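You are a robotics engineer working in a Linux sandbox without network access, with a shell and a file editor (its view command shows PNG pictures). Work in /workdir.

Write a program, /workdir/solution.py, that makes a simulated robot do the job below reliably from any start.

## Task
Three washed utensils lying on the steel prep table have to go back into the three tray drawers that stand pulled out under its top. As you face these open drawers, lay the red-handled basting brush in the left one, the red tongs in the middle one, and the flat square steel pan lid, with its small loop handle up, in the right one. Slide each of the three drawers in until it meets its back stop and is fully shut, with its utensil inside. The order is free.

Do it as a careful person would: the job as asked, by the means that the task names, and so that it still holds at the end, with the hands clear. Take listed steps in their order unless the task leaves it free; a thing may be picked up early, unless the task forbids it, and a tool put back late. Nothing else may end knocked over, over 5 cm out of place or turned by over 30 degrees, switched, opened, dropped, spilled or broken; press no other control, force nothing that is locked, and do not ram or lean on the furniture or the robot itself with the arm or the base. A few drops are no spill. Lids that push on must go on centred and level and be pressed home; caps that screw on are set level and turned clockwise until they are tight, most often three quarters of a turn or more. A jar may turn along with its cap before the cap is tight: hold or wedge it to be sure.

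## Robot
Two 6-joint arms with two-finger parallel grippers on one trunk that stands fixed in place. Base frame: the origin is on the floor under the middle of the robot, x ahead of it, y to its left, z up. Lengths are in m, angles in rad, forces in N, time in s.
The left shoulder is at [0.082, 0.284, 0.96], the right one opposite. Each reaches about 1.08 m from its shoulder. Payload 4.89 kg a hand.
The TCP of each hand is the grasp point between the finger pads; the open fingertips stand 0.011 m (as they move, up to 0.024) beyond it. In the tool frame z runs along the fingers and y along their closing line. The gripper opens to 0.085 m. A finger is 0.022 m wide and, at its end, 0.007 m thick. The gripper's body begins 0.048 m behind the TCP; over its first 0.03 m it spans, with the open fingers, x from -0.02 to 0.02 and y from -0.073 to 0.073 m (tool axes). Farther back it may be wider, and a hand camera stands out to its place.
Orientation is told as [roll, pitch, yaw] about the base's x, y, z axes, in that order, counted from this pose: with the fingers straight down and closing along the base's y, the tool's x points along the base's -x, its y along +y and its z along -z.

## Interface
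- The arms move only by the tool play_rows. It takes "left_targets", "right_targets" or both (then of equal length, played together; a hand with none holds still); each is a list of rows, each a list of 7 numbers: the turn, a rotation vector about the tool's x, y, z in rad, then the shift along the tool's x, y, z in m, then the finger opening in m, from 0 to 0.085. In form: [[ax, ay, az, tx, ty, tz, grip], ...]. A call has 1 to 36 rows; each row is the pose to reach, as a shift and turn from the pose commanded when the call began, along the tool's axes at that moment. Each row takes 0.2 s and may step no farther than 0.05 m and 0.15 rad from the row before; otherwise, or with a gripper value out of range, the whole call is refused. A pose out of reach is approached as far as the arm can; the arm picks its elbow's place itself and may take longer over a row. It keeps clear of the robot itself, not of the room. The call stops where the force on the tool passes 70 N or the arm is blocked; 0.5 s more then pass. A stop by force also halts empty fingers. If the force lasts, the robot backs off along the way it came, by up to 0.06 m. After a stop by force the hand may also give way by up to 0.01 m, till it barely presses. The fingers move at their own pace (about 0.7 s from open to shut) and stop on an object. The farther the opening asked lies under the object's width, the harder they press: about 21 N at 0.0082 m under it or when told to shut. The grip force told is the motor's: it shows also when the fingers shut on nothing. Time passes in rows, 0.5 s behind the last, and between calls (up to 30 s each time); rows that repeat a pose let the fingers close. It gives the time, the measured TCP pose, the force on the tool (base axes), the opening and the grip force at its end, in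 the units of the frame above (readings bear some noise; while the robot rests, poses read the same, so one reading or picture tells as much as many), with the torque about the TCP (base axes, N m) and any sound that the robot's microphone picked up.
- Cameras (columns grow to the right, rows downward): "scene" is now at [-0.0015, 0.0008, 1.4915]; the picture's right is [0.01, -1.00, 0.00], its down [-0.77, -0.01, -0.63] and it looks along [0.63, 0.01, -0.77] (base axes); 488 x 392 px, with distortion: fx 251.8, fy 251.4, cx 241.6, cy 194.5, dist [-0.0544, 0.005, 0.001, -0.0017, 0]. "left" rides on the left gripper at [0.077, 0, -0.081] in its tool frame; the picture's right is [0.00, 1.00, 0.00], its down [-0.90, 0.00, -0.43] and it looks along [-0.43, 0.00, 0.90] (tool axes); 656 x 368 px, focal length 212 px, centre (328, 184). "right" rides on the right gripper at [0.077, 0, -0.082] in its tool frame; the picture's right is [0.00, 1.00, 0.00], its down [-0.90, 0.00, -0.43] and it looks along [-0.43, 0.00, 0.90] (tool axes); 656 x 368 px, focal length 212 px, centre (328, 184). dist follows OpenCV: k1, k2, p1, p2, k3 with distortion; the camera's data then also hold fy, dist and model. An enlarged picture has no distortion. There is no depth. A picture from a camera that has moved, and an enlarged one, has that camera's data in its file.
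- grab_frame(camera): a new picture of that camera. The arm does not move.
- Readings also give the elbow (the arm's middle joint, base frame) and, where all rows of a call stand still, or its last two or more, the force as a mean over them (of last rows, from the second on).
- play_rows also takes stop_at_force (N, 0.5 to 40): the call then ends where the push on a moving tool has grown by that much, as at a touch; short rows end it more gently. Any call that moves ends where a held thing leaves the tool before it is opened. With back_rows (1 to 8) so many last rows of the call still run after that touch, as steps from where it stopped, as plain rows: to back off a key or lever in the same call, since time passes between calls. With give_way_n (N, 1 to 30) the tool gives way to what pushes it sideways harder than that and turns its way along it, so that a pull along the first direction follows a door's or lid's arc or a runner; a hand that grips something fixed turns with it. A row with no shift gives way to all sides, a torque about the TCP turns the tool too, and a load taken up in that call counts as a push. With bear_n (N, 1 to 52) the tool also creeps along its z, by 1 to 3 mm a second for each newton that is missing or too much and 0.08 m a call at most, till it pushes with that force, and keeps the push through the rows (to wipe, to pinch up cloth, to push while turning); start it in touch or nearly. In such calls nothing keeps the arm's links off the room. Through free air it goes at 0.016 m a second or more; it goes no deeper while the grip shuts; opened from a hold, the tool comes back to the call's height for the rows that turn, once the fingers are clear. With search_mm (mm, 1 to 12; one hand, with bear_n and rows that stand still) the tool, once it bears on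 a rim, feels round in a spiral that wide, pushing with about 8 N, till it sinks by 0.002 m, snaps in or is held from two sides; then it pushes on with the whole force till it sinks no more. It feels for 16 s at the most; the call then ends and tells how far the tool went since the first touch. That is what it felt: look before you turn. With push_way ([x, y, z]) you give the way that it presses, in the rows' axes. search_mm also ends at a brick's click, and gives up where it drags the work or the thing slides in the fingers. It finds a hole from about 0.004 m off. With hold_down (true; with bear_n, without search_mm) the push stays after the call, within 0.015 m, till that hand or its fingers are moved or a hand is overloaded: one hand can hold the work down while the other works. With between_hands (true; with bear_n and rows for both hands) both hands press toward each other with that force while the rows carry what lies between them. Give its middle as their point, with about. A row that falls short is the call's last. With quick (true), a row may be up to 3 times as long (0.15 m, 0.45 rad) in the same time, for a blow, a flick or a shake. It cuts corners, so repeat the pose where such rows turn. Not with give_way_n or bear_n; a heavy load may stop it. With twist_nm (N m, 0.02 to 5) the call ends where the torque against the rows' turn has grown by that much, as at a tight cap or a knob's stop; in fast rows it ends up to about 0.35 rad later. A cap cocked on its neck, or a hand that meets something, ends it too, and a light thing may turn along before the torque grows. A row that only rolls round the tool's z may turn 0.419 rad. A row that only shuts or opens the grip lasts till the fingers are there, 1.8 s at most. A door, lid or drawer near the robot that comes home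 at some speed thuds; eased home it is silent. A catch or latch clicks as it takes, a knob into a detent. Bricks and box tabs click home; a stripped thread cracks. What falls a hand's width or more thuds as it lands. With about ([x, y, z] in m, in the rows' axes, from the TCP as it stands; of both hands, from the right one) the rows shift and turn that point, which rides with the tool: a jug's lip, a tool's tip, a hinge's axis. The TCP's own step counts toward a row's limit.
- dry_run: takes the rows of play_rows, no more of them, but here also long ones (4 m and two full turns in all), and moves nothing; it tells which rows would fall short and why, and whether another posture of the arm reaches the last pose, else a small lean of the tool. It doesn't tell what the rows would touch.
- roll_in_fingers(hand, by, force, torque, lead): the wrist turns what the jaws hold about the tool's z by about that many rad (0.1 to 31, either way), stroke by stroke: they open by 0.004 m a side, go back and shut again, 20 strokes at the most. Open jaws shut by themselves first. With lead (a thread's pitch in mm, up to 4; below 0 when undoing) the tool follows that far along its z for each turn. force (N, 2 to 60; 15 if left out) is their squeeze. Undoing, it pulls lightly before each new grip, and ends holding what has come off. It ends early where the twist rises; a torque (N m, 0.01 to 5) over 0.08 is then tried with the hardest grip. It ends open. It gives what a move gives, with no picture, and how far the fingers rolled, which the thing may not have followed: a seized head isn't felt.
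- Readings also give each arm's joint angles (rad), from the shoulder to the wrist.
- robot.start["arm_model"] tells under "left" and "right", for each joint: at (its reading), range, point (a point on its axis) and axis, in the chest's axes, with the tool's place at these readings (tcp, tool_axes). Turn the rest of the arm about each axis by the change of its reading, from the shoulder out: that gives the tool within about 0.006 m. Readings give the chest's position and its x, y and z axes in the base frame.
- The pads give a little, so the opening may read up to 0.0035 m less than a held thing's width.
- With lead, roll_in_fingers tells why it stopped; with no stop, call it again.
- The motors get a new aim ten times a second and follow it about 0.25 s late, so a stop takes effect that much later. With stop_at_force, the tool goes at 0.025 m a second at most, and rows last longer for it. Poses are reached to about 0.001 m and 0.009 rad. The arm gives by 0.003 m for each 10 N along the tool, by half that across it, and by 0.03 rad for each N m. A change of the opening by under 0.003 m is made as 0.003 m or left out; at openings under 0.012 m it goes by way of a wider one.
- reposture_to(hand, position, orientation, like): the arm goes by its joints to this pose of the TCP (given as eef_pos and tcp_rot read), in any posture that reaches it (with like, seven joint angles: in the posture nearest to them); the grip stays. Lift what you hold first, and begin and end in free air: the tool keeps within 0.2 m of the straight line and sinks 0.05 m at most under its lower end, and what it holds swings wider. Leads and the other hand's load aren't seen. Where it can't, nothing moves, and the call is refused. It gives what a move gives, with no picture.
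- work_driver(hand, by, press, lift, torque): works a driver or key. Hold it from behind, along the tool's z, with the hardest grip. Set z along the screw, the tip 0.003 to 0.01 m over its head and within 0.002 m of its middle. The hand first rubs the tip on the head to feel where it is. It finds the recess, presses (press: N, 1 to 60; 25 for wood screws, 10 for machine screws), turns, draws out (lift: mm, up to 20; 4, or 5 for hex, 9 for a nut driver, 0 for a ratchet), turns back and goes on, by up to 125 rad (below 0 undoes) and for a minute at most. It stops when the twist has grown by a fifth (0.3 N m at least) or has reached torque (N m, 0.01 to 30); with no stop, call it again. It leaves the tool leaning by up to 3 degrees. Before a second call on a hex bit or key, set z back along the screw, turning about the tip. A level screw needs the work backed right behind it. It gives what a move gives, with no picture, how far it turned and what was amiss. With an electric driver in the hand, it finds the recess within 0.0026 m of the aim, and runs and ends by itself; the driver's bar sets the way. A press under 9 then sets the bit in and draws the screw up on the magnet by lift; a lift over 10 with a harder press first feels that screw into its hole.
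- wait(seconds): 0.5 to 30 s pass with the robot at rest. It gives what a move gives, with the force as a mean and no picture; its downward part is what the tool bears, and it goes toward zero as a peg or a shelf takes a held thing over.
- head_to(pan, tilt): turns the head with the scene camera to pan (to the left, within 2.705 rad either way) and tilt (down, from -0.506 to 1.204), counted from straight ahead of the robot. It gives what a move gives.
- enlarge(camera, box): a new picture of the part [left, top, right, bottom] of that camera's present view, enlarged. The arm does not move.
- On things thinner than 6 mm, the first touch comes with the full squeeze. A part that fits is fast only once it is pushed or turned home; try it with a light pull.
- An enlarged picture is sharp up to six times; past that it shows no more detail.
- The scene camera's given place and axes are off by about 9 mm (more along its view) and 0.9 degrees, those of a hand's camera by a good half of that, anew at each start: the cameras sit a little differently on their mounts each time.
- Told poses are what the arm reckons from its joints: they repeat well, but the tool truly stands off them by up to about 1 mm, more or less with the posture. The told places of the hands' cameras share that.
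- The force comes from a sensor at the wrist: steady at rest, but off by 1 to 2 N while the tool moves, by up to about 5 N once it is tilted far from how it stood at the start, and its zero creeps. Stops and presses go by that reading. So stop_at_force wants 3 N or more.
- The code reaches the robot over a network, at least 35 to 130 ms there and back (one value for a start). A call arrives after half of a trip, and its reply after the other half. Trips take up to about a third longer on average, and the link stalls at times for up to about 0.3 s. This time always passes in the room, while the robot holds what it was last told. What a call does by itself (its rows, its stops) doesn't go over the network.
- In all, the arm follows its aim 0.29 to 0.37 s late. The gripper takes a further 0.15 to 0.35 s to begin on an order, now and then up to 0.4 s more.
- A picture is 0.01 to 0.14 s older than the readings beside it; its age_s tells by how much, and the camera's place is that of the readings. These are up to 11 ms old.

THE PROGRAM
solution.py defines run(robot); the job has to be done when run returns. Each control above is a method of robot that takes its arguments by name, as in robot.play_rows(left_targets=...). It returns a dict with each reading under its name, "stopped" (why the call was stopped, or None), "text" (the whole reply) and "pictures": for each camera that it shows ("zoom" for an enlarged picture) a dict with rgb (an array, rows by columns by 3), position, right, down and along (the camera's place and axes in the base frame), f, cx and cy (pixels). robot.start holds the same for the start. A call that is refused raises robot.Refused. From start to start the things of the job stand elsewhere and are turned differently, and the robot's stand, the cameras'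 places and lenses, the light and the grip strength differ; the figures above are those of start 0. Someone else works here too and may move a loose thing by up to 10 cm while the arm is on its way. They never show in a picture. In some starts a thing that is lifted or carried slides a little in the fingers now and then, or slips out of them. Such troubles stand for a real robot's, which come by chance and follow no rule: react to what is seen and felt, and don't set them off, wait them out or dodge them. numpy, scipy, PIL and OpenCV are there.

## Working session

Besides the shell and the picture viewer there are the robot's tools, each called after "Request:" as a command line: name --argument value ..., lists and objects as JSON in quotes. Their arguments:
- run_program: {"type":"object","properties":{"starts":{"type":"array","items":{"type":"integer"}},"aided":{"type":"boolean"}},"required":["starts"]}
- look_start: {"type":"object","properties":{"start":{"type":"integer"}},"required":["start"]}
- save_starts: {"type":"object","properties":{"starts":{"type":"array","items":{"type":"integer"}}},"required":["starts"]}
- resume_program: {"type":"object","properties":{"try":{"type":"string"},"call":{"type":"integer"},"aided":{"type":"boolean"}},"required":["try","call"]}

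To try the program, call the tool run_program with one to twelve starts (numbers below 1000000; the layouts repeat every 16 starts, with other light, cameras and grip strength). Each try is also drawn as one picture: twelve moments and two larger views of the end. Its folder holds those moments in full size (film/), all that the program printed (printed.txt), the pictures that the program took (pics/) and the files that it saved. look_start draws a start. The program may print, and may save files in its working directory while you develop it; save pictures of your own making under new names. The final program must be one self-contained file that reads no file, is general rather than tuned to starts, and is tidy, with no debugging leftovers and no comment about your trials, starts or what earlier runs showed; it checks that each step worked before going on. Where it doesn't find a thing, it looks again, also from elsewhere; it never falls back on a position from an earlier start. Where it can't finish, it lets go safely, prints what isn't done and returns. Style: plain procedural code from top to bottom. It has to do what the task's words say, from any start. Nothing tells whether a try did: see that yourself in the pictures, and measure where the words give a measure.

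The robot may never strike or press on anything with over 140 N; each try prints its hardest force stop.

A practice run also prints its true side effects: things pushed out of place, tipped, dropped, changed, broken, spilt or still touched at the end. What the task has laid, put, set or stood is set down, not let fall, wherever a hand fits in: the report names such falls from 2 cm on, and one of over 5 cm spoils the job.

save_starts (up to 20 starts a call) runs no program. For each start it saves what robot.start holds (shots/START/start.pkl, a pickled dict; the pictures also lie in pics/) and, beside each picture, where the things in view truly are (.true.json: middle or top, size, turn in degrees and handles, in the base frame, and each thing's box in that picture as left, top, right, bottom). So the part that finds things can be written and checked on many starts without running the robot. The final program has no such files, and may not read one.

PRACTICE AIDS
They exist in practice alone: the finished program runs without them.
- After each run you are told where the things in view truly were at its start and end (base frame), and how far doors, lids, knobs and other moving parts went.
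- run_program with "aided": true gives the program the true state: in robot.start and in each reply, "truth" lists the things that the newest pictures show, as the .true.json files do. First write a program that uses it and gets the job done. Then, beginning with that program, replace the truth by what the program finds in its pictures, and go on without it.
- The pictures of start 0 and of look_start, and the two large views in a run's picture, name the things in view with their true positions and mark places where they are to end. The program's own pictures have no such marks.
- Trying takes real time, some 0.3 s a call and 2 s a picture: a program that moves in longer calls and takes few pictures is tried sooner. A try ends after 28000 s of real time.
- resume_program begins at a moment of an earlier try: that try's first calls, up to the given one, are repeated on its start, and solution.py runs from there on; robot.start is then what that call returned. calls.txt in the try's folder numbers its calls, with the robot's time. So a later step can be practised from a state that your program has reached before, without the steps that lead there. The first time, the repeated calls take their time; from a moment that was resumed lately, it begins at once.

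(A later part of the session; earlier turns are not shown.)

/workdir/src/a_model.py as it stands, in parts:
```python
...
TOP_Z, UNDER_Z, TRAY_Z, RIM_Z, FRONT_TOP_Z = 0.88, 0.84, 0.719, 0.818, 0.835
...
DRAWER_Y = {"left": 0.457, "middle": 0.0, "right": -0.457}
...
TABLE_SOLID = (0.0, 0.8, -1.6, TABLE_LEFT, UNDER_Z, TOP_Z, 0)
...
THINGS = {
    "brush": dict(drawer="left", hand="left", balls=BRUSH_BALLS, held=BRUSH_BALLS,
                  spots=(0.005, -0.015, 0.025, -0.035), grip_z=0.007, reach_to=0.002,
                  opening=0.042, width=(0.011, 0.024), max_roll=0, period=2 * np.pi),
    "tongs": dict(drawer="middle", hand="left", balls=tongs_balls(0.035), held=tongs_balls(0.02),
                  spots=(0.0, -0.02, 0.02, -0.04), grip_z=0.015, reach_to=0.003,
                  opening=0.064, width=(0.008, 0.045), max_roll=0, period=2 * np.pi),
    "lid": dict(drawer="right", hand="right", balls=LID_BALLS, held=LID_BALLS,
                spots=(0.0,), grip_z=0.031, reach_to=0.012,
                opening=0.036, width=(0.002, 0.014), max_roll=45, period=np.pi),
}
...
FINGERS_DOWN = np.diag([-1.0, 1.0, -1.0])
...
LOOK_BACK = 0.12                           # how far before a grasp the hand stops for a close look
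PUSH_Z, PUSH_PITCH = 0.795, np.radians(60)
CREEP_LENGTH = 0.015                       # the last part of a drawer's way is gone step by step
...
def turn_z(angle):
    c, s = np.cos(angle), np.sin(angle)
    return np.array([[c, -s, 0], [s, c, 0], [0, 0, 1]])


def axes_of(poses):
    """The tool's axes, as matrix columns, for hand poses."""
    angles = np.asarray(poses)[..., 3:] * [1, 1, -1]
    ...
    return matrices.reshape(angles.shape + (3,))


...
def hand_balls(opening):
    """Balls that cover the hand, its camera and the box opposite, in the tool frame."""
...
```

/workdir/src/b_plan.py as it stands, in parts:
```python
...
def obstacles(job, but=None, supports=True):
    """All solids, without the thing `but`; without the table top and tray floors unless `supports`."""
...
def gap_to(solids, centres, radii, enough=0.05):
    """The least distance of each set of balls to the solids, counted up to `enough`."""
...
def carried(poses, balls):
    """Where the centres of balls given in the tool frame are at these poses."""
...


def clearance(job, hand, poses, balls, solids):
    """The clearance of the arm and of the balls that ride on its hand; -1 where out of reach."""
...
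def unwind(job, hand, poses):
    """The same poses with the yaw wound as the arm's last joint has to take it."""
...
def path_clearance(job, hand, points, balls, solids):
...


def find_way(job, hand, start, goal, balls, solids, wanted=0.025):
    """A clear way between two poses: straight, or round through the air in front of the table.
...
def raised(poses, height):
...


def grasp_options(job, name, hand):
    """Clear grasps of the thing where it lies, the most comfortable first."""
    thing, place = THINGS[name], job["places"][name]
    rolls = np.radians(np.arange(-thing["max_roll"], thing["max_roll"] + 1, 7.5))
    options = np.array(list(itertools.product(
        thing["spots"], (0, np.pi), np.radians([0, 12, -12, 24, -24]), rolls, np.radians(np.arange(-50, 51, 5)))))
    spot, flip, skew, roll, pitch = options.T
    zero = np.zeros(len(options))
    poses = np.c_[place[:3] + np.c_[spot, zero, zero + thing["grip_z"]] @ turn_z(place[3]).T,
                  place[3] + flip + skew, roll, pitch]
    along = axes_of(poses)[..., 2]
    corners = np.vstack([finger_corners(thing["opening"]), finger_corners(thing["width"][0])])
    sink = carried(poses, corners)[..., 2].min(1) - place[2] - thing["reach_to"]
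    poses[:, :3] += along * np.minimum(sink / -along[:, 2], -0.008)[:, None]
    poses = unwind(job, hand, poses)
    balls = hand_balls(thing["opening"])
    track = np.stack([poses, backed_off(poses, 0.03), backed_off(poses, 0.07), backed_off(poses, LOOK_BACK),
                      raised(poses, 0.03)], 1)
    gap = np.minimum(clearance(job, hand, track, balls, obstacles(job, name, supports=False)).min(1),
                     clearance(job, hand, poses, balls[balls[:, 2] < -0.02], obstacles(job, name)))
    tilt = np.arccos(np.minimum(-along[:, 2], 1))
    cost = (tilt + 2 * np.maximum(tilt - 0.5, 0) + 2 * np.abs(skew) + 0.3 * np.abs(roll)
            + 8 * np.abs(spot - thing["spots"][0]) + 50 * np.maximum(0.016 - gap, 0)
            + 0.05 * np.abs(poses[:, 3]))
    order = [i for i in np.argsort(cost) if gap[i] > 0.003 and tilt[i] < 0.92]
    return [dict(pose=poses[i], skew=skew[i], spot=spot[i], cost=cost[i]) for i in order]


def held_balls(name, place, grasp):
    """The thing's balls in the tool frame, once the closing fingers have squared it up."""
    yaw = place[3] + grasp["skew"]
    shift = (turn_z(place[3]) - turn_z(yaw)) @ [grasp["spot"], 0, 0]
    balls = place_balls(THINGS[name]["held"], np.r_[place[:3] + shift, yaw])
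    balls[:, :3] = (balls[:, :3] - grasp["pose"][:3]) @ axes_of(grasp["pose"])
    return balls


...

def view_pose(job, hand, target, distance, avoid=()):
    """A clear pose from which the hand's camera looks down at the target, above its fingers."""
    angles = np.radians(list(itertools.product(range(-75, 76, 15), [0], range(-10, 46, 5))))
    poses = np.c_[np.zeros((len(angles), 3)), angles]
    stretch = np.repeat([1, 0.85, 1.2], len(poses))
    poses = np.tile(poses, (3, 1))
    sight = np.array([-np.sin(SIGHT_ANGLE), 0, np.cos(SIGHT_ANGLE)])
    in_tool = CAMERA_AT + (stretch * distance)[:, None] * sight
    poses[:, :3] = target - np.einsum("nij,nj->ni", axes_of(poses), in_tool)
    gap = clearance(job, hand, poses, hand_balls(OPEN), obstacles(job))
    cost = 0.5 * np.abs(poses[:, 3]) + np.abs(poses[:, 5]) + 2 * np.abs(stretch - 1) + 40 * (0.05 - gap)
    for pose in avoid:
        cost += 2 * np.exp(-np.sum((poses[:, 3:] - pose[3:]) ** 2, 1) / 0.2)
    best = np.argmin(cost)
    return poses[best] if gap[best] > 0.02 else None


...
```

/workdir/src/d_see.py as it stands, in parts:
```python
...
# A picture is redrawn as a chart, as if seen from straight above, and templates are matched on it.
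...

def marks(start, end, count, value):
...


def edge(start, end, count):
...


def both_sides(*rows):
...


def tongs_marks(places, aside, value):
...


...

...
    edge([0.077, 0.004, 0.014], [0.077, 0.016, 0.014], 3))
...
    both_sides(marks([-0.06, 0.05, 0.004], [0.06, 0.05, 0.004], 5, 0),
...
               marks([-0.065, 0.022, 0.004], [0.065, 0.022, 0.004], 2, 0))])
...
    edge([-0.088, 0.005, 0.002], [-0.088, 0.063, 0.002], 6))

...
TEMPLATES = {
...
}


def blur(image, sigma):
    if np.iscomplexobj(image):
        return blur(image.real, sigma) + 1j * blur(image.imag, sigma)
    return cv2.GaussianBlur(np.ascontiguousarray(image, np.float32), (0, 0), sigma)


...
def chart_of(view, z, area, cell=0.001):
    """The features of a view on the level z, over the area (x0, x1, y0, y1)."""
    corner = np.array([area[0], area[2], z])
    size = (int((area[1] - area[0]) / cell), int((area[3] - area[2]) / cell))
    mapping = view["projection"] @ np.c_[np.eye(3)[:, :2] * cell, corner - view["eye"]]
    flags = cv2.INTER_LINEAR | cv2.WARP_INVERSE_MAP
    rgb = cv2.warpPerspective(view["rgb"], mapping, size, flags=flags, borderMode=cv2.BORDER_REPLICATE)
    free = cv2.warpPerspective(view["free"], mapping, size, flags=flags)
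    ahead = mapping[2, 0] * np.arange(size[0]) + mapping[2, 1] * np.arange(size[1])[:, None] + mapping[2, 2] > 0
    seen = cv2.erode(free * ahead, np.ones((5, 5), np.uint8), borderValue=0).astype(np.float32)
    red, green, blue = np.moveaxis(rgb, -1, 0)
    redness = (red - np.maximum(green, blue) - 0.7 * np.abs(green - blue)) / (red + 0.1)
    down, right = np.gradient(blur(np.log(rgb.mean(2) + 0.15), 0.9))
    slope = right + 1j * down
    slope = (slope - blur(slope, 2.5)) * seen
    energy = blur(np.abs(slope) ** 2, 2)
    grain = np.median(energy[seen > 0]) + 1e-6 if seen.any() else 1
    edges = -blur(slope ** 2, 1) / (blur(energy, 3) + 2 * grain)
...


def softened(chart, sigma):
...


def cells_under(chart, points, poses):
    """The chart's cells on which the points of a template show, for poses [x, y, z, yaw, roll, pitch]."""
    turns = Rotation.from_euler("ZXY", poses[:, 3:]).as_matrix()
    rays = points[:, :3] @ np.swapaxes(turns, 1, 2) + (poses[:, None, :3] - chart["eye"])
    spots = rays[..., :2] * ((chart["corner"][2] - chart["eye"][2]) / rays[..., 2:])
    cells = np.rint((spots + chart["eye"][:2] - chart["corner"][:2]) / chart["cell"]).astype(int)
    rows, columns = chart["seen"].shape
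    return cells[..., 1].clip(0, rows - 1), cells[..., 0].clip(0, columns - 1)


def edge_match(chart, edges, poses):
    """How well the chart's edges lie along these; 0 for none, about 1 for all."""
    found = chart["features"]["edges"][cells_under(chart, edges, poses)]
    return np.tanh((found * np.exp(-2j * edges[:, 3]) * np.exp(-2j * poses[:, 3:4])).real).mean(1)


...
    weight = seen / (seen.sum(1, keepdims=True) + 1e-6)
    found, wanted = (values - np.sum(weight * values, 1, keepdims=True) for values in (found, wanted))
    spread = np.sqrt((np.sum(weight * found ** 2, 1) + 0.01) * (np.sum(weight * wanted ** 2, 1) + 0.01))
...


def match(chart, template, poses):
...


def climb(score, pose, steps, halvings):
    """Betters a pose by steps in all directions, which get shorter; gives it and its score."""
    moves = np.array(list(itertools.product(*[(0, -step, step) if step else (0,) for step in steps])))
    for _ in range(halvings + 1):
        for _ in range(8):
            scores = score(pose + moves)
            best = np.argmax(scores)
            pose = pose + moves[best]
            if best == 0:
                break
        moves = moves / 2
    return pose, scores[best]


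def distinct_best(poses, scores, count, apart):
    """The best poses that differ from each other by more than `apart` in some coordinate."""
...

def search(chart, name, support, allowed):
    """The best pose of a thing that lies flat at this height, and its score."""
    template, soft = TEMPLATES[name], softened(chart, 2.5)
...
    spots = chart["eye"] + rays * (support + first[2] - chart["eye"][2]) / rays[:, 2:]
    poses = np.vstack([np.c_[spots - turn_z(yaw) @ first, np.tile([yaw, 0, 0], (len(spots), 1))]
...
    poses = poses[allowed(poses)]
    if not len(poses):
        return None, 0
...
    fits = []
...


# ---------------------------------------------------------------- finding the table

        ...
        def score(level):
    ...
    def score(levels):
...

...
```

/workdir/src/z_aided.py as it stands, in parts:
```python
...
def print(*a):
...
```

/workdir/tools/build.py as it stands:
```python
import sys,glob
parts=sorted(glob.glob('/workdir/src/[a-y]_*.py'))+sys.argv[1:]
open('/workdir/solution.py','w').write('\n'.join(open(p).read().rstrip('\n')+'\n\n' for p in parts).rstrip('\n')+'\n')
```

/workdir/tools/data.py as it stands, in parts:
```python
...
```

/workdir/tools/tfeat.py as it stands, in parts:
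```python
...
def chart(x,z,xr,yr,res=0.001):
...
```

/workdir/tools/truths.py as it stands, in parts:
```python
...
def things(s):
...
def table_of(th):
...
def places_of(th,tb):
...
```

View /workdir/views/m1.png

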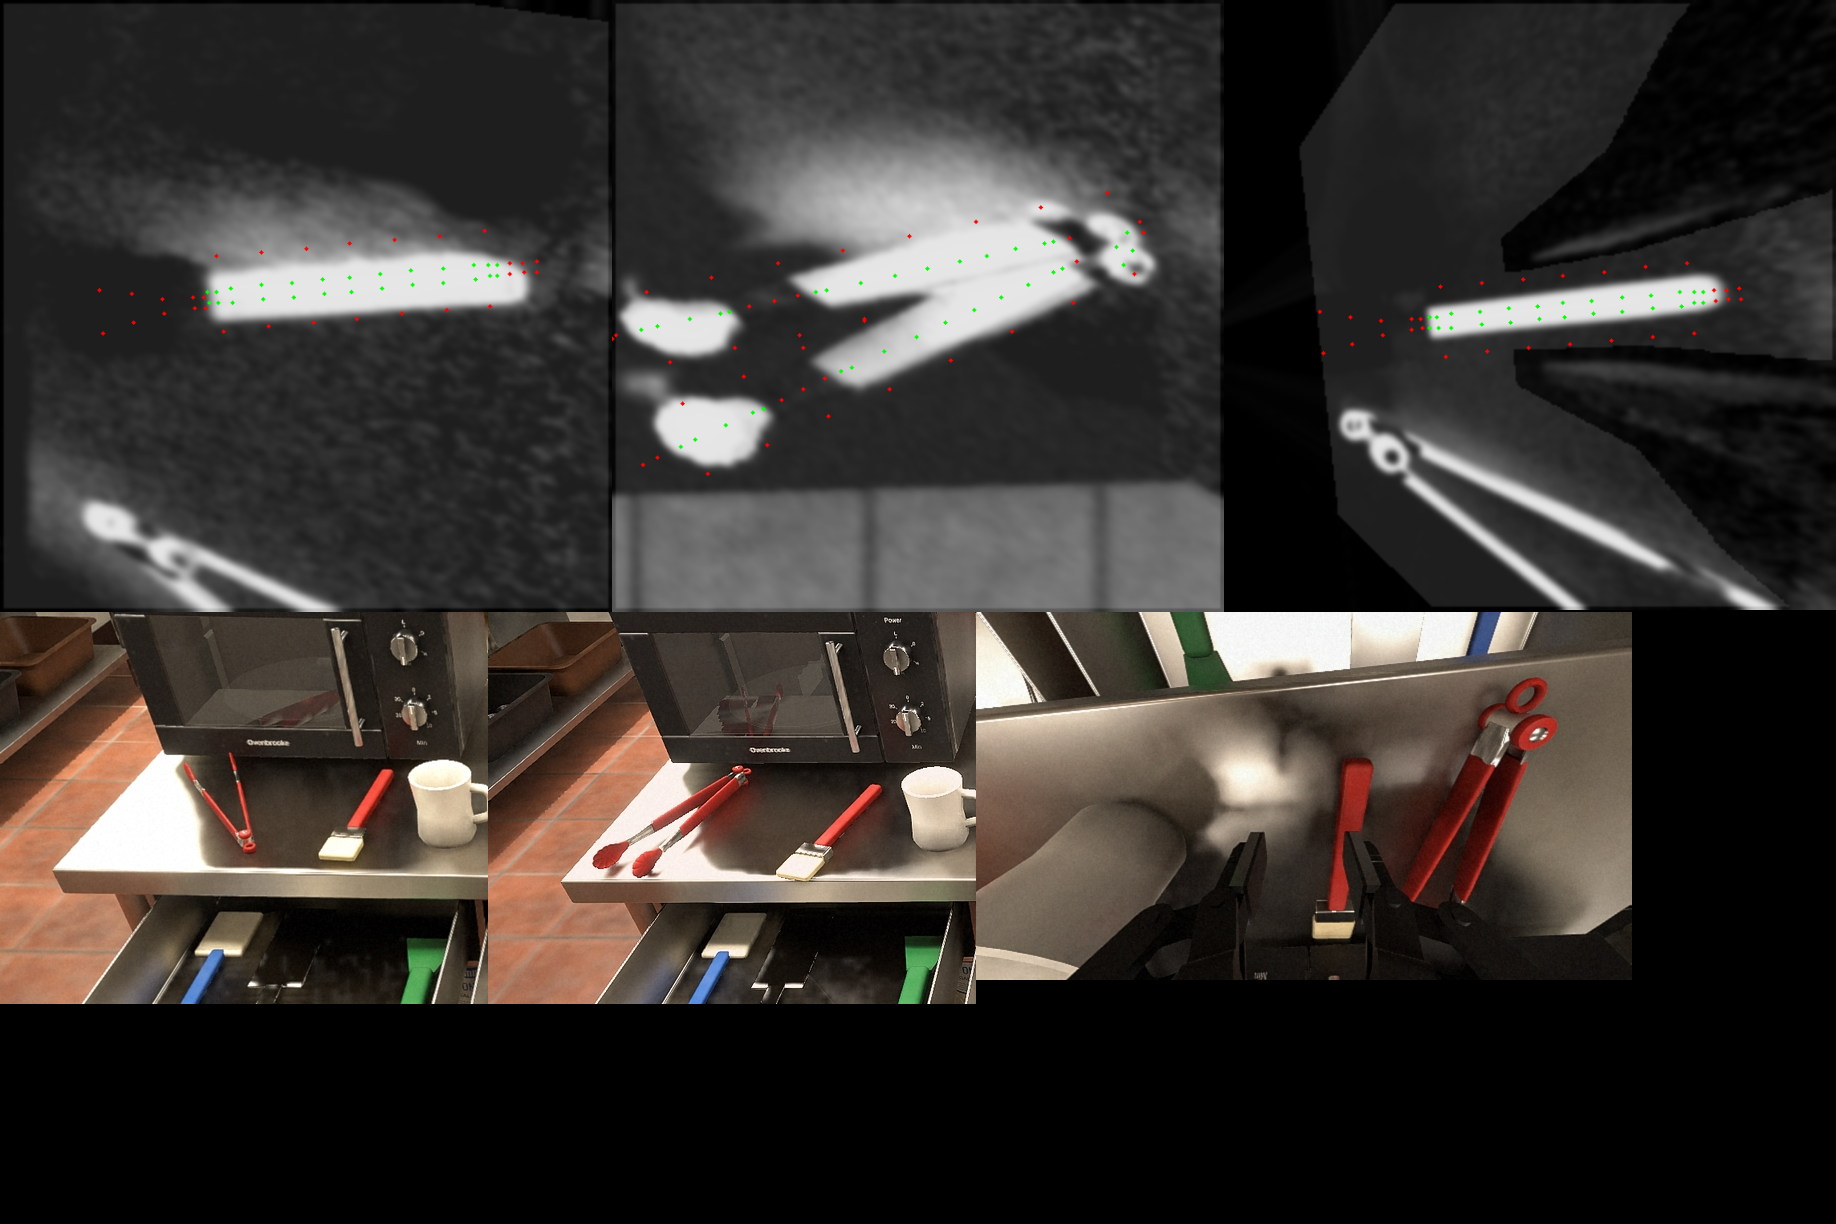

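```bash
cd /workdir; python3 - <<'E'
s=open('src/d_see.py').read()
a=s.index('# The first shade mark');b=s.index('def blur(')
s=s[:a]+'''BRUSH_RED = both_sides(
    marks([-0.03, 0.004, 0.007], [-0.1, 0.004, 0.006], 5, 1), marks([-0.015, 0.004, 0.008], [0.037, 0.004, 0.009], 4, 1),
    marks([-0.115, 0.003, 0.006], [-0.11, 0.003, 0.006], 2, 1), marks([0.045, 0.003, 0.009], [0.05, 0.003, 0.009], 2, 1),
    marks([-0.111, 0.021, 0.007], [0.04, 0.021, 0.007], 7, 0), marks([-0.123, 0.003, 0.006], [-0.137, 0.003, 0.006], 3, 0),
    marks([0.057, 0.003, 0.012], [0.063, 0.003, 0.012], 2, 0), marks([0.08, 0.004, 0.012], [0.115, 0.012, 0.012], 3, 0))
BRUSH_CREAM = both_sides(
    marks([0.082, 0.005, 0.012], [0.115, 0.005, 0.012], 3, 1), marks([0.082, 0.016, 0.012], [0.115, 0.016, 0.012], 3, 1),
    marks([0.07, 0.005, 0.014], [0.07, 0.016, 0.014], 2, 0), marks([0.082, 0.034, 0.007], [0.115, 0.034, 0.007], 3, 0),
    marks([0.13, 0.005, 0.007], [0.13, 0.016, 0.007], 2, 0))
BRUSH_EDGES = both_sides(
    edge([0.058, 0.022, 0.012], [0.115, 0.022, 0.012], 6), edge([0.12, 0.004, 0.012], [0.12, 0.016, 0.012], 3),
    edge([0.077, 0.004, 0.014], [0.077, 0.016, 0.014], 3))
TONGS_RED = both_sides(
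    tongs_marks([0.025, -0.083, -0.078, -0.062, -0.046, -0.03, -0.012, 0.006, 0.045, 0.051], 0, 1),
    tongs_marks([0.099, 0.105, 0.122, 0.14, 0.149], 0, 1), marks([-0.118, 0.005, 0.02], [-0.105, 0.005, 0.024], 2, 1),
    tongs_marks([-0.132, -0.092, 0.061, 0.074, 0.088, 0.163, 0.172], 0, 0),
    tongs_marks(np.linspace(-0.12, 0.14, 8), 0.02, 0), tongs_marks(np.linspace(0.03, 0.14, 4), -0.021, 0))
LID_DETAIL = np.vstack([
    marks([0, 0, 0.031], [0.027, 0, 0.031], 5, 1), marks([-0.007, 0, 0.031], [-0.027, 0, 0.031], 4, 1),
    marks([-0.035, 0, 0.008], [-0.034, 0, 0.024], 3, 1), marks([0.035, 0, 0.008], [0.034, 0, 0.024], 3, 1),
    marks([-0.048, 0, 0.022], [-0.072, 0, 0.022], 4, 0), marks([0.048, 0, 0.022], [0.072, 0, 0.022], 4, 0),
    both_sides(marks([-0.06, 0.05, 0.004], [0.06, 0.05, 0.004], 5, 0),
               marks([-0.016, 0.022, 0.031], [0.016, 0.022, 0.031], 3, 0),
               marks([-0.065, 0.022, 0.004], [0.065, 0.022, 0.004], 2, 0))])
LID_EDGES = both_sides(
    edge([-0.07, 0.081, 0.002], [0.07, 0.081, 0.002], 12), edge([0.088, 0.005, 0.002], [0.088, 0.063, 0.002], 6),
    edge([-0.088, 0.005, 0.002], [-0.088, 0.063, 0.002], 6))

# A template is a list of (feature, marks, weight). Its very first mark is the one that is tried
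# on every spot where that feature shows.
TEMPLATES = {
    "brush": [("red", BRUSH_RED, 0.65), ("cream", BRUSH_CREAM, 0.2), ("edges", BRUSH_EDGES, 0.2)],
    "tongs": [("red", TONGS_RED, 1.0)],
    "lid": [("detail", LID_DETAIL, 0.55), ("edges", LID_EDGES, 0.55)],
}


'''+s[b:]
a=s.index('    return dict(eye=view["eye"], corner');b=s.index('def cells_under')
s=s[:a]+'''    features = dict(red=blur(np.clip(redness / 0.5, 0, 1), 1.5), edges=edges,
                    cream=blur(4 * (np.minimum(red, green) - 0.85 * blue), 1.5), detail=np.tanh(np.sqrt(energy) / 0.04))
    return dict(eye=view["eye"], corner=corner, cell=cell, seen=seen, features=features)


def softened(chart, sigma):
    features = {name: blur(values, sigma) for name, values in chart["features"].items()}
    features["edges"] *= np.sqrt(1 + sigma)
    return dict(chart, features=features)


'''+s[b:]
s=s.replace('found = chart["edges"][cells_under','found = chart["features"]["edges"][cells_under')
a=s.index('def match(');b=s.index('def climb(')
s=s[:a]+'''def shade_match(chart, feature, shades, poses):
    """The correlation of a feature with the shades, lowered where a part of them is hidden."""
    cells = cells_under(chart, shades, poses)
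    seen, found, wanted = chart["seen"][cells], chart["features"][feature][cells], shades[:, 3]
    weight = seen / (seen.sum(1, keepdims=True) + 1e-6)
    found, wanted = (values - np.sum(weight * values, 1, keepdims=True) for values in (found, wanted))
    spread = np.sqrt((np.sum(weight * found ** 2, 1) + 0.01) * (np.sum(weight * wanted ** 2, 1) + 0.01))
    return np.sum(weight * found * wanted, 1) / spread * np.sqrt(seen.mean(1))


def match(chart, template, poses):
    return sum(weight * (edge_match(chart, points, poses) if feature == "edges"
                         else shade_match(chart, feature, points, poses)) for feature, points, weight in template)


'''+s[b:]
a=s.index('def search(');b=s.index('# ---------------------------------------------------------------- finding the table')
s=s[:a]+'''def search(chart, name, support, allowed):
    """The best pose of a thing that lies flat at this height, and its score."""
    template, soft = TEMPLATES[name], softened(chart, 2.5)
    feature, first = soft["features"][template[0][0]], template[0][1][0, :3]
    rows, columns = np.nonzero(((feature - blur(feature, 20)) * chart["seen"])[::5, ::5] > 0.08)
    rays = np.c_[columns, rows, 0 * rows] * 5 * chart["cell"] + chart["corner"] - chart["eye"]
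    spots = chart["eye"] + rays * (support + first[2] - chart["eye"][2]) / rays[:, 2:]
    poses = np.vstack([np.c_[spots - turn_z(yaw) @ first, np.tile([yaw, 0, 0], (len(spots), 1))]
                       for yaw in np.arange(0, THINGS[name]["period"], np.radians(6))])
    poses = poses[allowed(poses)]
    if not len(poses):
        return None, 0
    scores = np.concatenate([match(soft, template[:1], part) for part in np.array_split(poses, len(poses) // 20000 + 1)])
    poses = poses[np.argsort(-scores)[:8000]]
    fits = []
    for pose in distinct_best(poses, match(soft, template, poses), 16, [0.012, 0.012, 1, 0.2, 1, 1]):
        pose = climb(lambda p: match(soft, template, p), pose, [0.004, 0.004, 0, 0.05, 0, 0], 1)[0]
        fits.append(climb(lambda p: match(chart, template, p), pose, [0.002, 0.002, 0, 0.02, 0, 0], 1))
    pose = max(fits, key=lambda fit: fit[1])[0]
    return climb(lambda p: match(chart, template, p) - 100 * (p[:, 2] - support) ** 2,
                 pose, [0.003, 0.003, 0.004, 0.01, 0, 0], 2)


'''+s[b:]
s=s.replace("# A template has shade marks [x, y, z, 1 or 0], which tell where a feature (redness or fine detail)\n# is and where it is not, and edge marks [x, y, z, direction].","# Shade marks [x, y, z, 1 or 0] tell where a feature (red, cream or fine detail) is and where it is\n# not; edge marks are [x, y, z, direction].")
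open('src/d_see.py','w').write(s)
s=open('src/a_model.py').read()
s=s.replace("width=(0.011, 0.024), max_roll=0)","width=(0.011, 0.024), max_roll=0, period=2 * np.pi)").replace("width=(0.008, 0.045), max_roll=0)","width=(0.008, 0.045), max_roll=0, period=2 * np.pi)").replace("max_roll=45)","max_roll=45, period=np.pi)")
open('src/a_model.py','w').write(s)
E
python3 tools/build.py; cd tools; python3 tsee.py
```

```text
brush zoom 16/16 q [0.68 0.73 0.8 ] mean [-3.5  -0.95 -0.22] sd [2.21 5.22 1.22] max [ 7.05 13.6   2.01]
brush pre 19/20 q [0.88 0.88 0.95] mean [-0.97  1.02  0.03] sd [5.59 3.13 1.06] max [13.13  7.06  2.15]
   MISS 005_start4 pre_brush 0.00 None None
brush near 18/19 q [0.65 0.72 0.85] mean [ 1.06  1.7  -0.08] sd [6.99 3.41 1.12] max [17.12  8.71  2.86]
   MISS 005_start4 near_brush 0.00 None None
brush check 16/16 q [0.94 0.94 0.96] mean [-2.62  1.58 -0.12] sd [4.55 3.96 0.52] max [13.22  7.08  0.98]
   false 005_start14 check_tongs 0.58 [  35.3  -439.53   -5.16] [ 0.01 -0.03  0.73  0.08]
   false 006_start3 check_tongs 0.55 [  39.08 -423.55  -17.13] [ 0.01 -0.01  0.72  6.16]
   false 005_start8 check_lid 0.54 [ -253.75 -1126.83   -11.43] [-0.16 -0.76  0.72 -0.03]
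   false 006_start3 check_lid 0.54 [ -260.85 -1125.54   -11.58] [-0.16 -0.76  0.72 -0.03]
   false 005_start14 near_tongs 0.54 None [0.21 0.7  0.88 1.09]
   false 006_start6 check_lid 0.53 [ -263.01 -1120.43   -10.57] [-0.16 -0.76  0.72 -0.01]
tongs zoom 16/16 q [0.7  0.7  0.83] mean [ 0.79 -1.97  0.08] sd [5.24 3.93 0.57] max [11.47  9.47  1.43]
tongs pre 16/16 q [0.78 0.8  0.92] mean [ 1.   -0.4  -0.05] sd [6.34 3.97 0.57] max [13.76  7.23  1.13]
tongs near 16/16 q [0.67 0.71 0.81] mean [ 1.36 -0.24  0.04] sd [6.7  3.92 0.75] max [14.18  6.76  1.59]
tongs check 16/16 q [0.85 0.86 0.91] mean [ 0.7  -0.09  0.1 ] sd [4.05 4.46 0.49] max [9.74 7.82 0.99]
   false 006_start1 zoomR 0.62 [  70.77 -785.08  -10.57] [ 0.21 -0.26  0.88  6.1 ]
   false 006_start5 zoomR 0.61 [  78.1  -788.    -14.15] [ 0.21 -0.27  0.88  6.04]
   false 005_start7 zoomR 0.60 [-359.6  -782.83  -39.85] [ 0.24 -0.27  0.88  6.13]
   false 004_start0 zoomR 0.60 [  96.22 -783.06   -5.14] [ 0.23 -0.26  0.88  6.19]
   false 005_start14 zoomR 0.58 [737.13 537.14 107.14] [ 0.22 -0.26  0.88  6.02]
   false 005_start4 zoomR 0.55 [ -93.12 -795.98  -23.3 ] [ 0.26 -0.25  0.88 -0.09]
lid zoom 16/16 q [0.65 0.7  0.76] mean [-0.8  -0.95  0.07] sd [5.49 4.5  0.97] max [ 8.58 11.72  2.03]
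lid pre 17/17 q [0.79 0.79 0.86] mean [ 0.24 -0.17 -0.02] sd [3.46 3.45 0.69] max [6.51 6.49 1.82]
lid near 17/17 q [0.59 0.64 0.73] mean [-0.21  0.04  0.38] sd [3.62 3.34 0.81] max [6.05 5.66 1.86]
lid check 16/16 q [0.81 0.81 0.91] mean [ 0.81  1.15 -0.06] sd [3.24 2.62 0.63] max [5.64 6.15 1.25]
   false 006_start1 check_brush 0.70 None [-0.    0.47  0.71  3.16]
   false 006_start10 check_brush 0.67 None [-0.    0.47  0.71  0.01]
   false 005_start14 check_tongs 0.67 None [-0.15 -0.12  0.72  0.  ]
   false 006_start11 check_tongs 0.67 None [-0.15 -0.12  0.72 -0.03]
   false 005_start2 check_brush 0.67 None [-0.18  0.41  0.72  0.01]
   false 006_start3 check_tongs 0.66 None [-0.15 -0.13  0.71 -0.  ]
time 0.7035272881791398
```

```bash
cd /workdir; cp -r src /tmp/src_backup_1; python3 - <<'E'
s=open('src/b_plan.py').read()
a=s.index('def held_balls(');b=s.index('def view_pose(')
s=s[:a]+'''def hold_of(name, hand_at, turn, origin):
    """How the hand at this pose holds a thing whose axes and origin are `turn` and `origin`.

    Gives the thing's frame and balls in the tool frame, and the hand's roll, pitch and height
    over the support with which the thing lies level.
    """
    axes = axes_of(hand_at)
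    turn, origin = axes.T @ turn, (origin - hand_at[:3]) @ axes
    balls = THINGS[name]["held"]
    tilt = Rotation.from_matrix(turn.T @ FINGERS_DOWN).as_euler("ZXY")[1:] * [1, -1]
    return dict(turn=turn, origin=origin, balls=np.c_[balls[:, :3] @ turn.T + origin, balls[:, 3]],
                tilt=tilt, height=-origin @ turn[:, 2], yaw=hand_at[3])


def drawer_at(place):
    """The drawer in which a place is, or None for a place on the table."""
    return min(DRAWER_Y, key=lambda drawer: abs(DRAWER_Y[drawer] - place[1])) if place[2] < UNDER_Z else None


def pose_grid(job, hand, xs, ys, z, tilt):
    yaws = np.radians(np.arange(-180, 180, 10))
    return unwind(job, hand, [[x, y, z, yaw, *tilt] for x, y, yaw in itertools.product(xs, ys, yaws)])


def carry_heights(hold, tilt):
    """The heights of the hand at which its load clears the drawers' contents, and the table."""
    hang = -carried(np.r_[0, 0, 0, 0, tilt], hold["balls"])[:, 2].min()
    return TRAY_Z + 0.048 + hang, max(FRONT_TOP_Z + 0.04 + hang, TOP_Z + 0.01 + hold["height"])


def loaded_balls(name, hold):
    return np.vstack([hand_balls(THINGS[name]["width"][1]), hold["balls"]])


def way_in(job, name, hand, hold, spots, spot_cost):
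    """The best way through a drawer's opening to one of these spots.

    Gives the cost and the poses over the opening, under the table's edge, over the spot and on
    the spot, or None.
    """
    solids, loaded, tilt = obstacles(job, name), loaded_balls(name, hold), spots[0, 4:]
    level, high = carry_heights(hold, tilt)
    middle = DRAWER_Y[drawer_at(spots[0])]
    gates = pose_grid(job, hand, np.arange(-0.18, -0.05, 0.015), middle + np.arange(-0.09, 0.091, 0.03), level, tilt)
    shaft = np.stack([raised(gates, share * (high - level)) for share in np.linspace(0, 1, 6)], 1)
    gate_gap = clearance(job, hand, shaft, loaded, solids).min(1)
    gates, gate_gap = gates[gate_gap > 0.008], gate_gap[gate_gap > 0.008]
    gate_cost = 60 * np.maximum(0.03 - gate_gap, 0) + 0.02 * np.abs(gates[:, 3] - hold["yaw"]) + shunned(job, gates)
    apart = np.abs(gates[:, None] - spots[None])
    cost = gate_cost[:, None] + spot_cost + apart[..., :2].sum(-1) + 0.15 * apart[..., 3]
    best = None
    for i, j in zip(*np.unravel_index(np.argsort(cost, None)[:40], cost.shape)):
        if best and best[0] <= cost[i, j]:
            break
        over = np.r_[spots[j, :2], level, spots[j, 3:]]
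        gap = path_clearance(job, hand, [gates[i], over], loaded, solids)
        total = cost[i, j] + 60 * max(min(0.02, gate_gap[i]) - gap, 0)
        if gap > 0.008 and (not best or total < best[0]):
            best = (total, [raised(gates[i], high - level), gates[i], over, spots[j]])
    return best


def lay_plan(job, name, hand, hold):
    """The best way to a free part of the thing's own tray, as way_in gives it.

    A steeply tilted hand may be righted a little; the thing then levels out as it is set down.
    """
    thing = THINGS[name]
    sides = np.vstack([obstacles(job, name, supports=False), TABLE_SOLID])
    xs, ys = np.arange(-0.16, -0.03, 0.02), DRAWER_Y[thing["drawer"]] + np.arange(-0.1, 0.101, 0.02)
    steepness, best = np.hypot(*hold["tilt"]), None
    for relief in np.radians([0, 8, 16, 24]):
        if relief > steepness or (best and best[0] < 3 * relief + 0.2):
            break
        tilt = hold["tilt"] * (1 - relief / max(steepness, 1e-6))
        spots = pose_grid(job, hand, xs, ys, TRAY_Z + hold["height"], tilt)
        lying, over = spots.copy(), spots.copy()
        lying[:, 4:], over[:, 2] = hold["tilt"], carry_heights(hold, tilt)[0]
        gap = np.minimum.reduce([clearance(job, hand, spots, hand_balls(thing["opening"]), sides),
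                                 gap_to(sides, carried(lying, hold["balls"]), hold["balls"][:, 3]),
                                 clearance(job, hand, over, loaded_balls(name, hold), sides)])
        cost = 60 * np.maximum(0.03 - gap, 0) + 0.15 * np.abs(np.sin(2 * spots[:, 3])) + 3 * relief + shunned(job, spots)
        if name in job["fallen"]:
            apart = carried(lying, hold["origin"][None])[:, 0, :2] - job["fallen"][name][:2]
            cost += 80 * np.maximum(FRESH_SPOT - np.linalg.norm(apart, axis=1), 0)
        way = way_in(job, name, hand, hold, spots[gap > 0.008], cost[gap > 0.008]) if np.any(gap > 0.008) else None
        if way and (not best or way[0] < best[0]):
            best = way
    return best


def pick_plan(job, name, hand):
    """The grasp that is best for picking the thing and for laying it, or None.

    `out` has the poses that take the thing off its support and out of a drawer, `lay` those of lay_plan.
    """
    place, best, tried = job["places"][name], None, set()
    for grasp in grasp_options(job, name, hand):
        pose = grasp["pose"]
        kind = tuple(np.round(pose[4:] / 0.15)) + (np.cos(pose[3] - place[3]) > 0,)
        if len(tried) >= (6 if best else 20) or (best and grasp["cost"] + 0.35 > best["total"]):
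            break
        if kind in tried:
            continue
        tried.add(kind)
        squared = turn_z(place[3] + grasp["skew"])
        hold = hold_of(name, pose, squared, place[:3] + (turn_z(place[3]) - squared) @ [grasp["spot"], 0, 0])
        lay = lay_plan(job, name, hand, hold)
        if not lay:
            continue
        total, out, lay = grasp["cost"] + lay[0], [raised(pose, 0.02)], lay[1]
        if drawer_at(place):
            out = [np.r_[pose[:2], carry_heights(hold, pose[4:])[0], pose[3:]]]
            if path_clearance(job, hand, [out[0], lay[2]], loaded_balls(name, hold), obstacles(job, name)) > 0.008:
                lay = lay[2:]
            elif way := way_in(job, name, hand, hold, pose[None], 0):
                total, out = total + way[0], way[1][2::-1]
            else:
                continue
        if not best or total < best["total"]:
            best = dict(grasp, hand=hand, hold=hold, out=out, lay=lay, total=total)
    return best


'''+s[b:]
s=s.replace('''def grasp_options(''','''def shunned(job, poses):
    """A cost for poses like those at which a move has failed."""
    scale = [0.02, 0.04, 0.03, 0.25, 0.25, 0.25]
    return sum(3 * np.exp(-np.sum(((poses - pose) / scale) ** 2, -1)) for pose in job["failed"])


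def grasp_options(''')
s=s.replace("+ 0.05 * np.abs(poses[:, 3]))","+ 0.05 * np.abs(poses[:, 3]) + shunned(job, poses))")
open('src/b_plan.py','w').write(s)
s=open('src/a_model.py').read()
s=s.replace(' hand="left",','').replace(' hand="right",','')
s=s.replace('PUSH_Z, PUSH_PITCH','FRESH_SPOT = 0.08                          # a thing that fell is laid anew, this far from where it landed\nPUSH_Z, PUSH_PITCH')
open('src/a_model.py','w').write(s)
E
python3 tools/build.py; cat > tools/tplan.py <<'E'
import sys,time;sys.path.insert(0,'/workdir');sys.path.insert(0,'/workdir/tools')
from solution import *
from truths import *
import multiprocessing as mp
def fp(p): return '[%.3f %.3f %.3f|%4.0f %3.0f %3.0f]'%(*p[:3],*np.degrees(p[3:]))
def mkjob(s):
    th=things(s);tb=table_of(th)
    return dict(table=tb,out={d:.3 for d in DRAWER_Y},places=places_of(th,tb),holding=dict(left=None,right=None),failed=[],fallen={})
def one(s):
    job=mkjob(s);o='%2d x%.2f'%(s,job['table'][0])
    for n in THINGS:
        h='right' if n=='lid' else 'left';t0=time.time();p=pick_plan(job,n,h)
        if not p: o+=' | %s NONE'%n;continue
        L=loaded_balls(n,p['hold']);sol=obstacles(job,n)
        g=path_clearance(job,h,p['lay'][:2],L,sol);g2=path_clearance(job,h,p['lay'][1:3],L,sol)
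        w=find_way(job,h,p['out'][-1],p['lay'][0],L,sol)
        o+=' | %s %.1fs c%.1f tilt%3.0f gate%3.0f/%3.0f way%3.0f'%(n[0],time.time()-t0,p['total'],np.degrees(np.hypot(*p['pose'][4:])),g*1000,g2*1000,w[0]*1000)
        job['places'].pop(n)
    return o
if __name__=='__main__':
    with mp.Pool(2) as P: print('\n'.join(P.map(one,[int(a) for a in sys.argv[1:]] or range(16))))
E
python3 tools/tplan.py
```

```text
 0 x0.88 | b 0.6s c0.7 tilt 10 gate 25/ 25 way 11 | t 3.6s c1.0 tilt 20 gate 30/ 25 way  6 | l 0.3s c0.4 tilt 20 gate 40/ 44 way 20
 1 x0.83 | b 1.4s c0.8 tilt  5 gate 21/ 21 way 18 | t 3.2s c1.1 tilt 15 gate 28/ 29 way  7 | l 0.3s c0.2 tilt 10 gate 40/ 44 way 20
 2 x0.83 | b 1.6s c1.0 tilt  0 gate 23/ 24 way  9 | t 2.5s c1.5 tilt 15 gate 25/ 25 way -3 | l 0.4s c0.2 tilt 10 gate 32/ 44 way 20
 3 x0.88 | b 1.1s c0.7 tilt 10 gate 25/ 25 way 18 | t 1.5s c1.3 tilt 30 gate 31/ 27 way 22 | l 0.4s c0.5 tilt 21 gate 37/ 44 way 20
 4 x0.93 | b 1.5s c0.9 tilt 10 gate 25/ 26 way 18 | t 1.3s c1.1 tilt 25 gate 31/ 30 way 25 | l 0.3s c0.8 tilt 30 gate 32/ 37 way 20
 5 x0.88 | b 1.1s c0.7 tilt 10 gate 25/ 25 way 18 | t 2.4s c1.1 tilt 15 gate 28/ 29 way  7 | l 0.3s c0.4 tilt 17 gate 39/ 44 way 20
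 6 x0.88 | b 0.6s c0.8 tilt 15 gate 26/ 26 way 16 | t 2.8s c1.6 tilt 35 gate 32/ 24 way 10 | l 0.3s c0.4 tilt 17 gate 39/ 44 way 19
 7 x0.93 | b 1.6s c1.2 tilt 30 gate 31/ 30 way 17 | t 2.9s c1.7 tilt 35 gate 31/ 24 way 12 | l 0.3s c0.6 tilt 25 gate 35/ 44 way 20
 8 x0.73 | b 1.4s c0.6 tilt  0 gate 22/ 22 way 17 | t 1.5s c1.1 tilt  0 gate 16/ 17 way 23 | l 0.3s c0.1 tilt  0 gate 40/ 44 way 20
 9 x0.88 | b 1.8s c0.8 tilt 10 gate 23/ 23 way 18 | t 3.0s c1.3 tilt 15 gate 30/ 25 way 22 | l 0.3s c0.4 tilt 16 gate 37/ 44 way 19
10 x0.83 | b 1.3s c0.7 tilt  0 gate 24/ 25 way 18 | t 3.3s c1.3 tilt 25 gate 29/ 26 way 19 | l 0.3s c0.3 tilt 12 gate 39/ 44 way 20
11 x0.88 | b 0.6s c0.7 tilt 10 gate 25/ 25 way 16 | t 2.8s c1.1 tilt 15 gate 28/ 29 way 23 | l 0.3s c0.5 tilt 18 gate 37/ 44 way 20
12 x0.83 | b 2.0s c1.0 tilt 10 gate 25/ 26 way 18 | t 3.5s c1.3 tilt 25 gate 29/ 26 way -2 | l 0.3s c0.2 tilt  7 gate 39/ 44 way 20
13 x0.73 | b 1.0s c0.6 tilt  0 gate 22/ 22 way 17 | t 1.9s c1.1 tilt 15 gate 28/ 29 way  7 | l 0.4s c0.0 tilt  0 gate 33/ 44 way 20
14 x0.88 | b 1.5s c0.7 tilt  0 gate 22/ 22 way  8 | t 2.8s c1.7 tilt 30 gate 31/ 27 way 23 | l 0.3s c0.5 tilt 18 gate 37/ 44 way 20
15 x0.98 | b 1.1s c1.2 tilt 25 gate 37/ 33 way 18 | t 2.8s c2.3 tilt 35 gate 28/ 27 way  4 | l 0.2s c1.5 tilt 40 gate 28/ 43 way 20
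```

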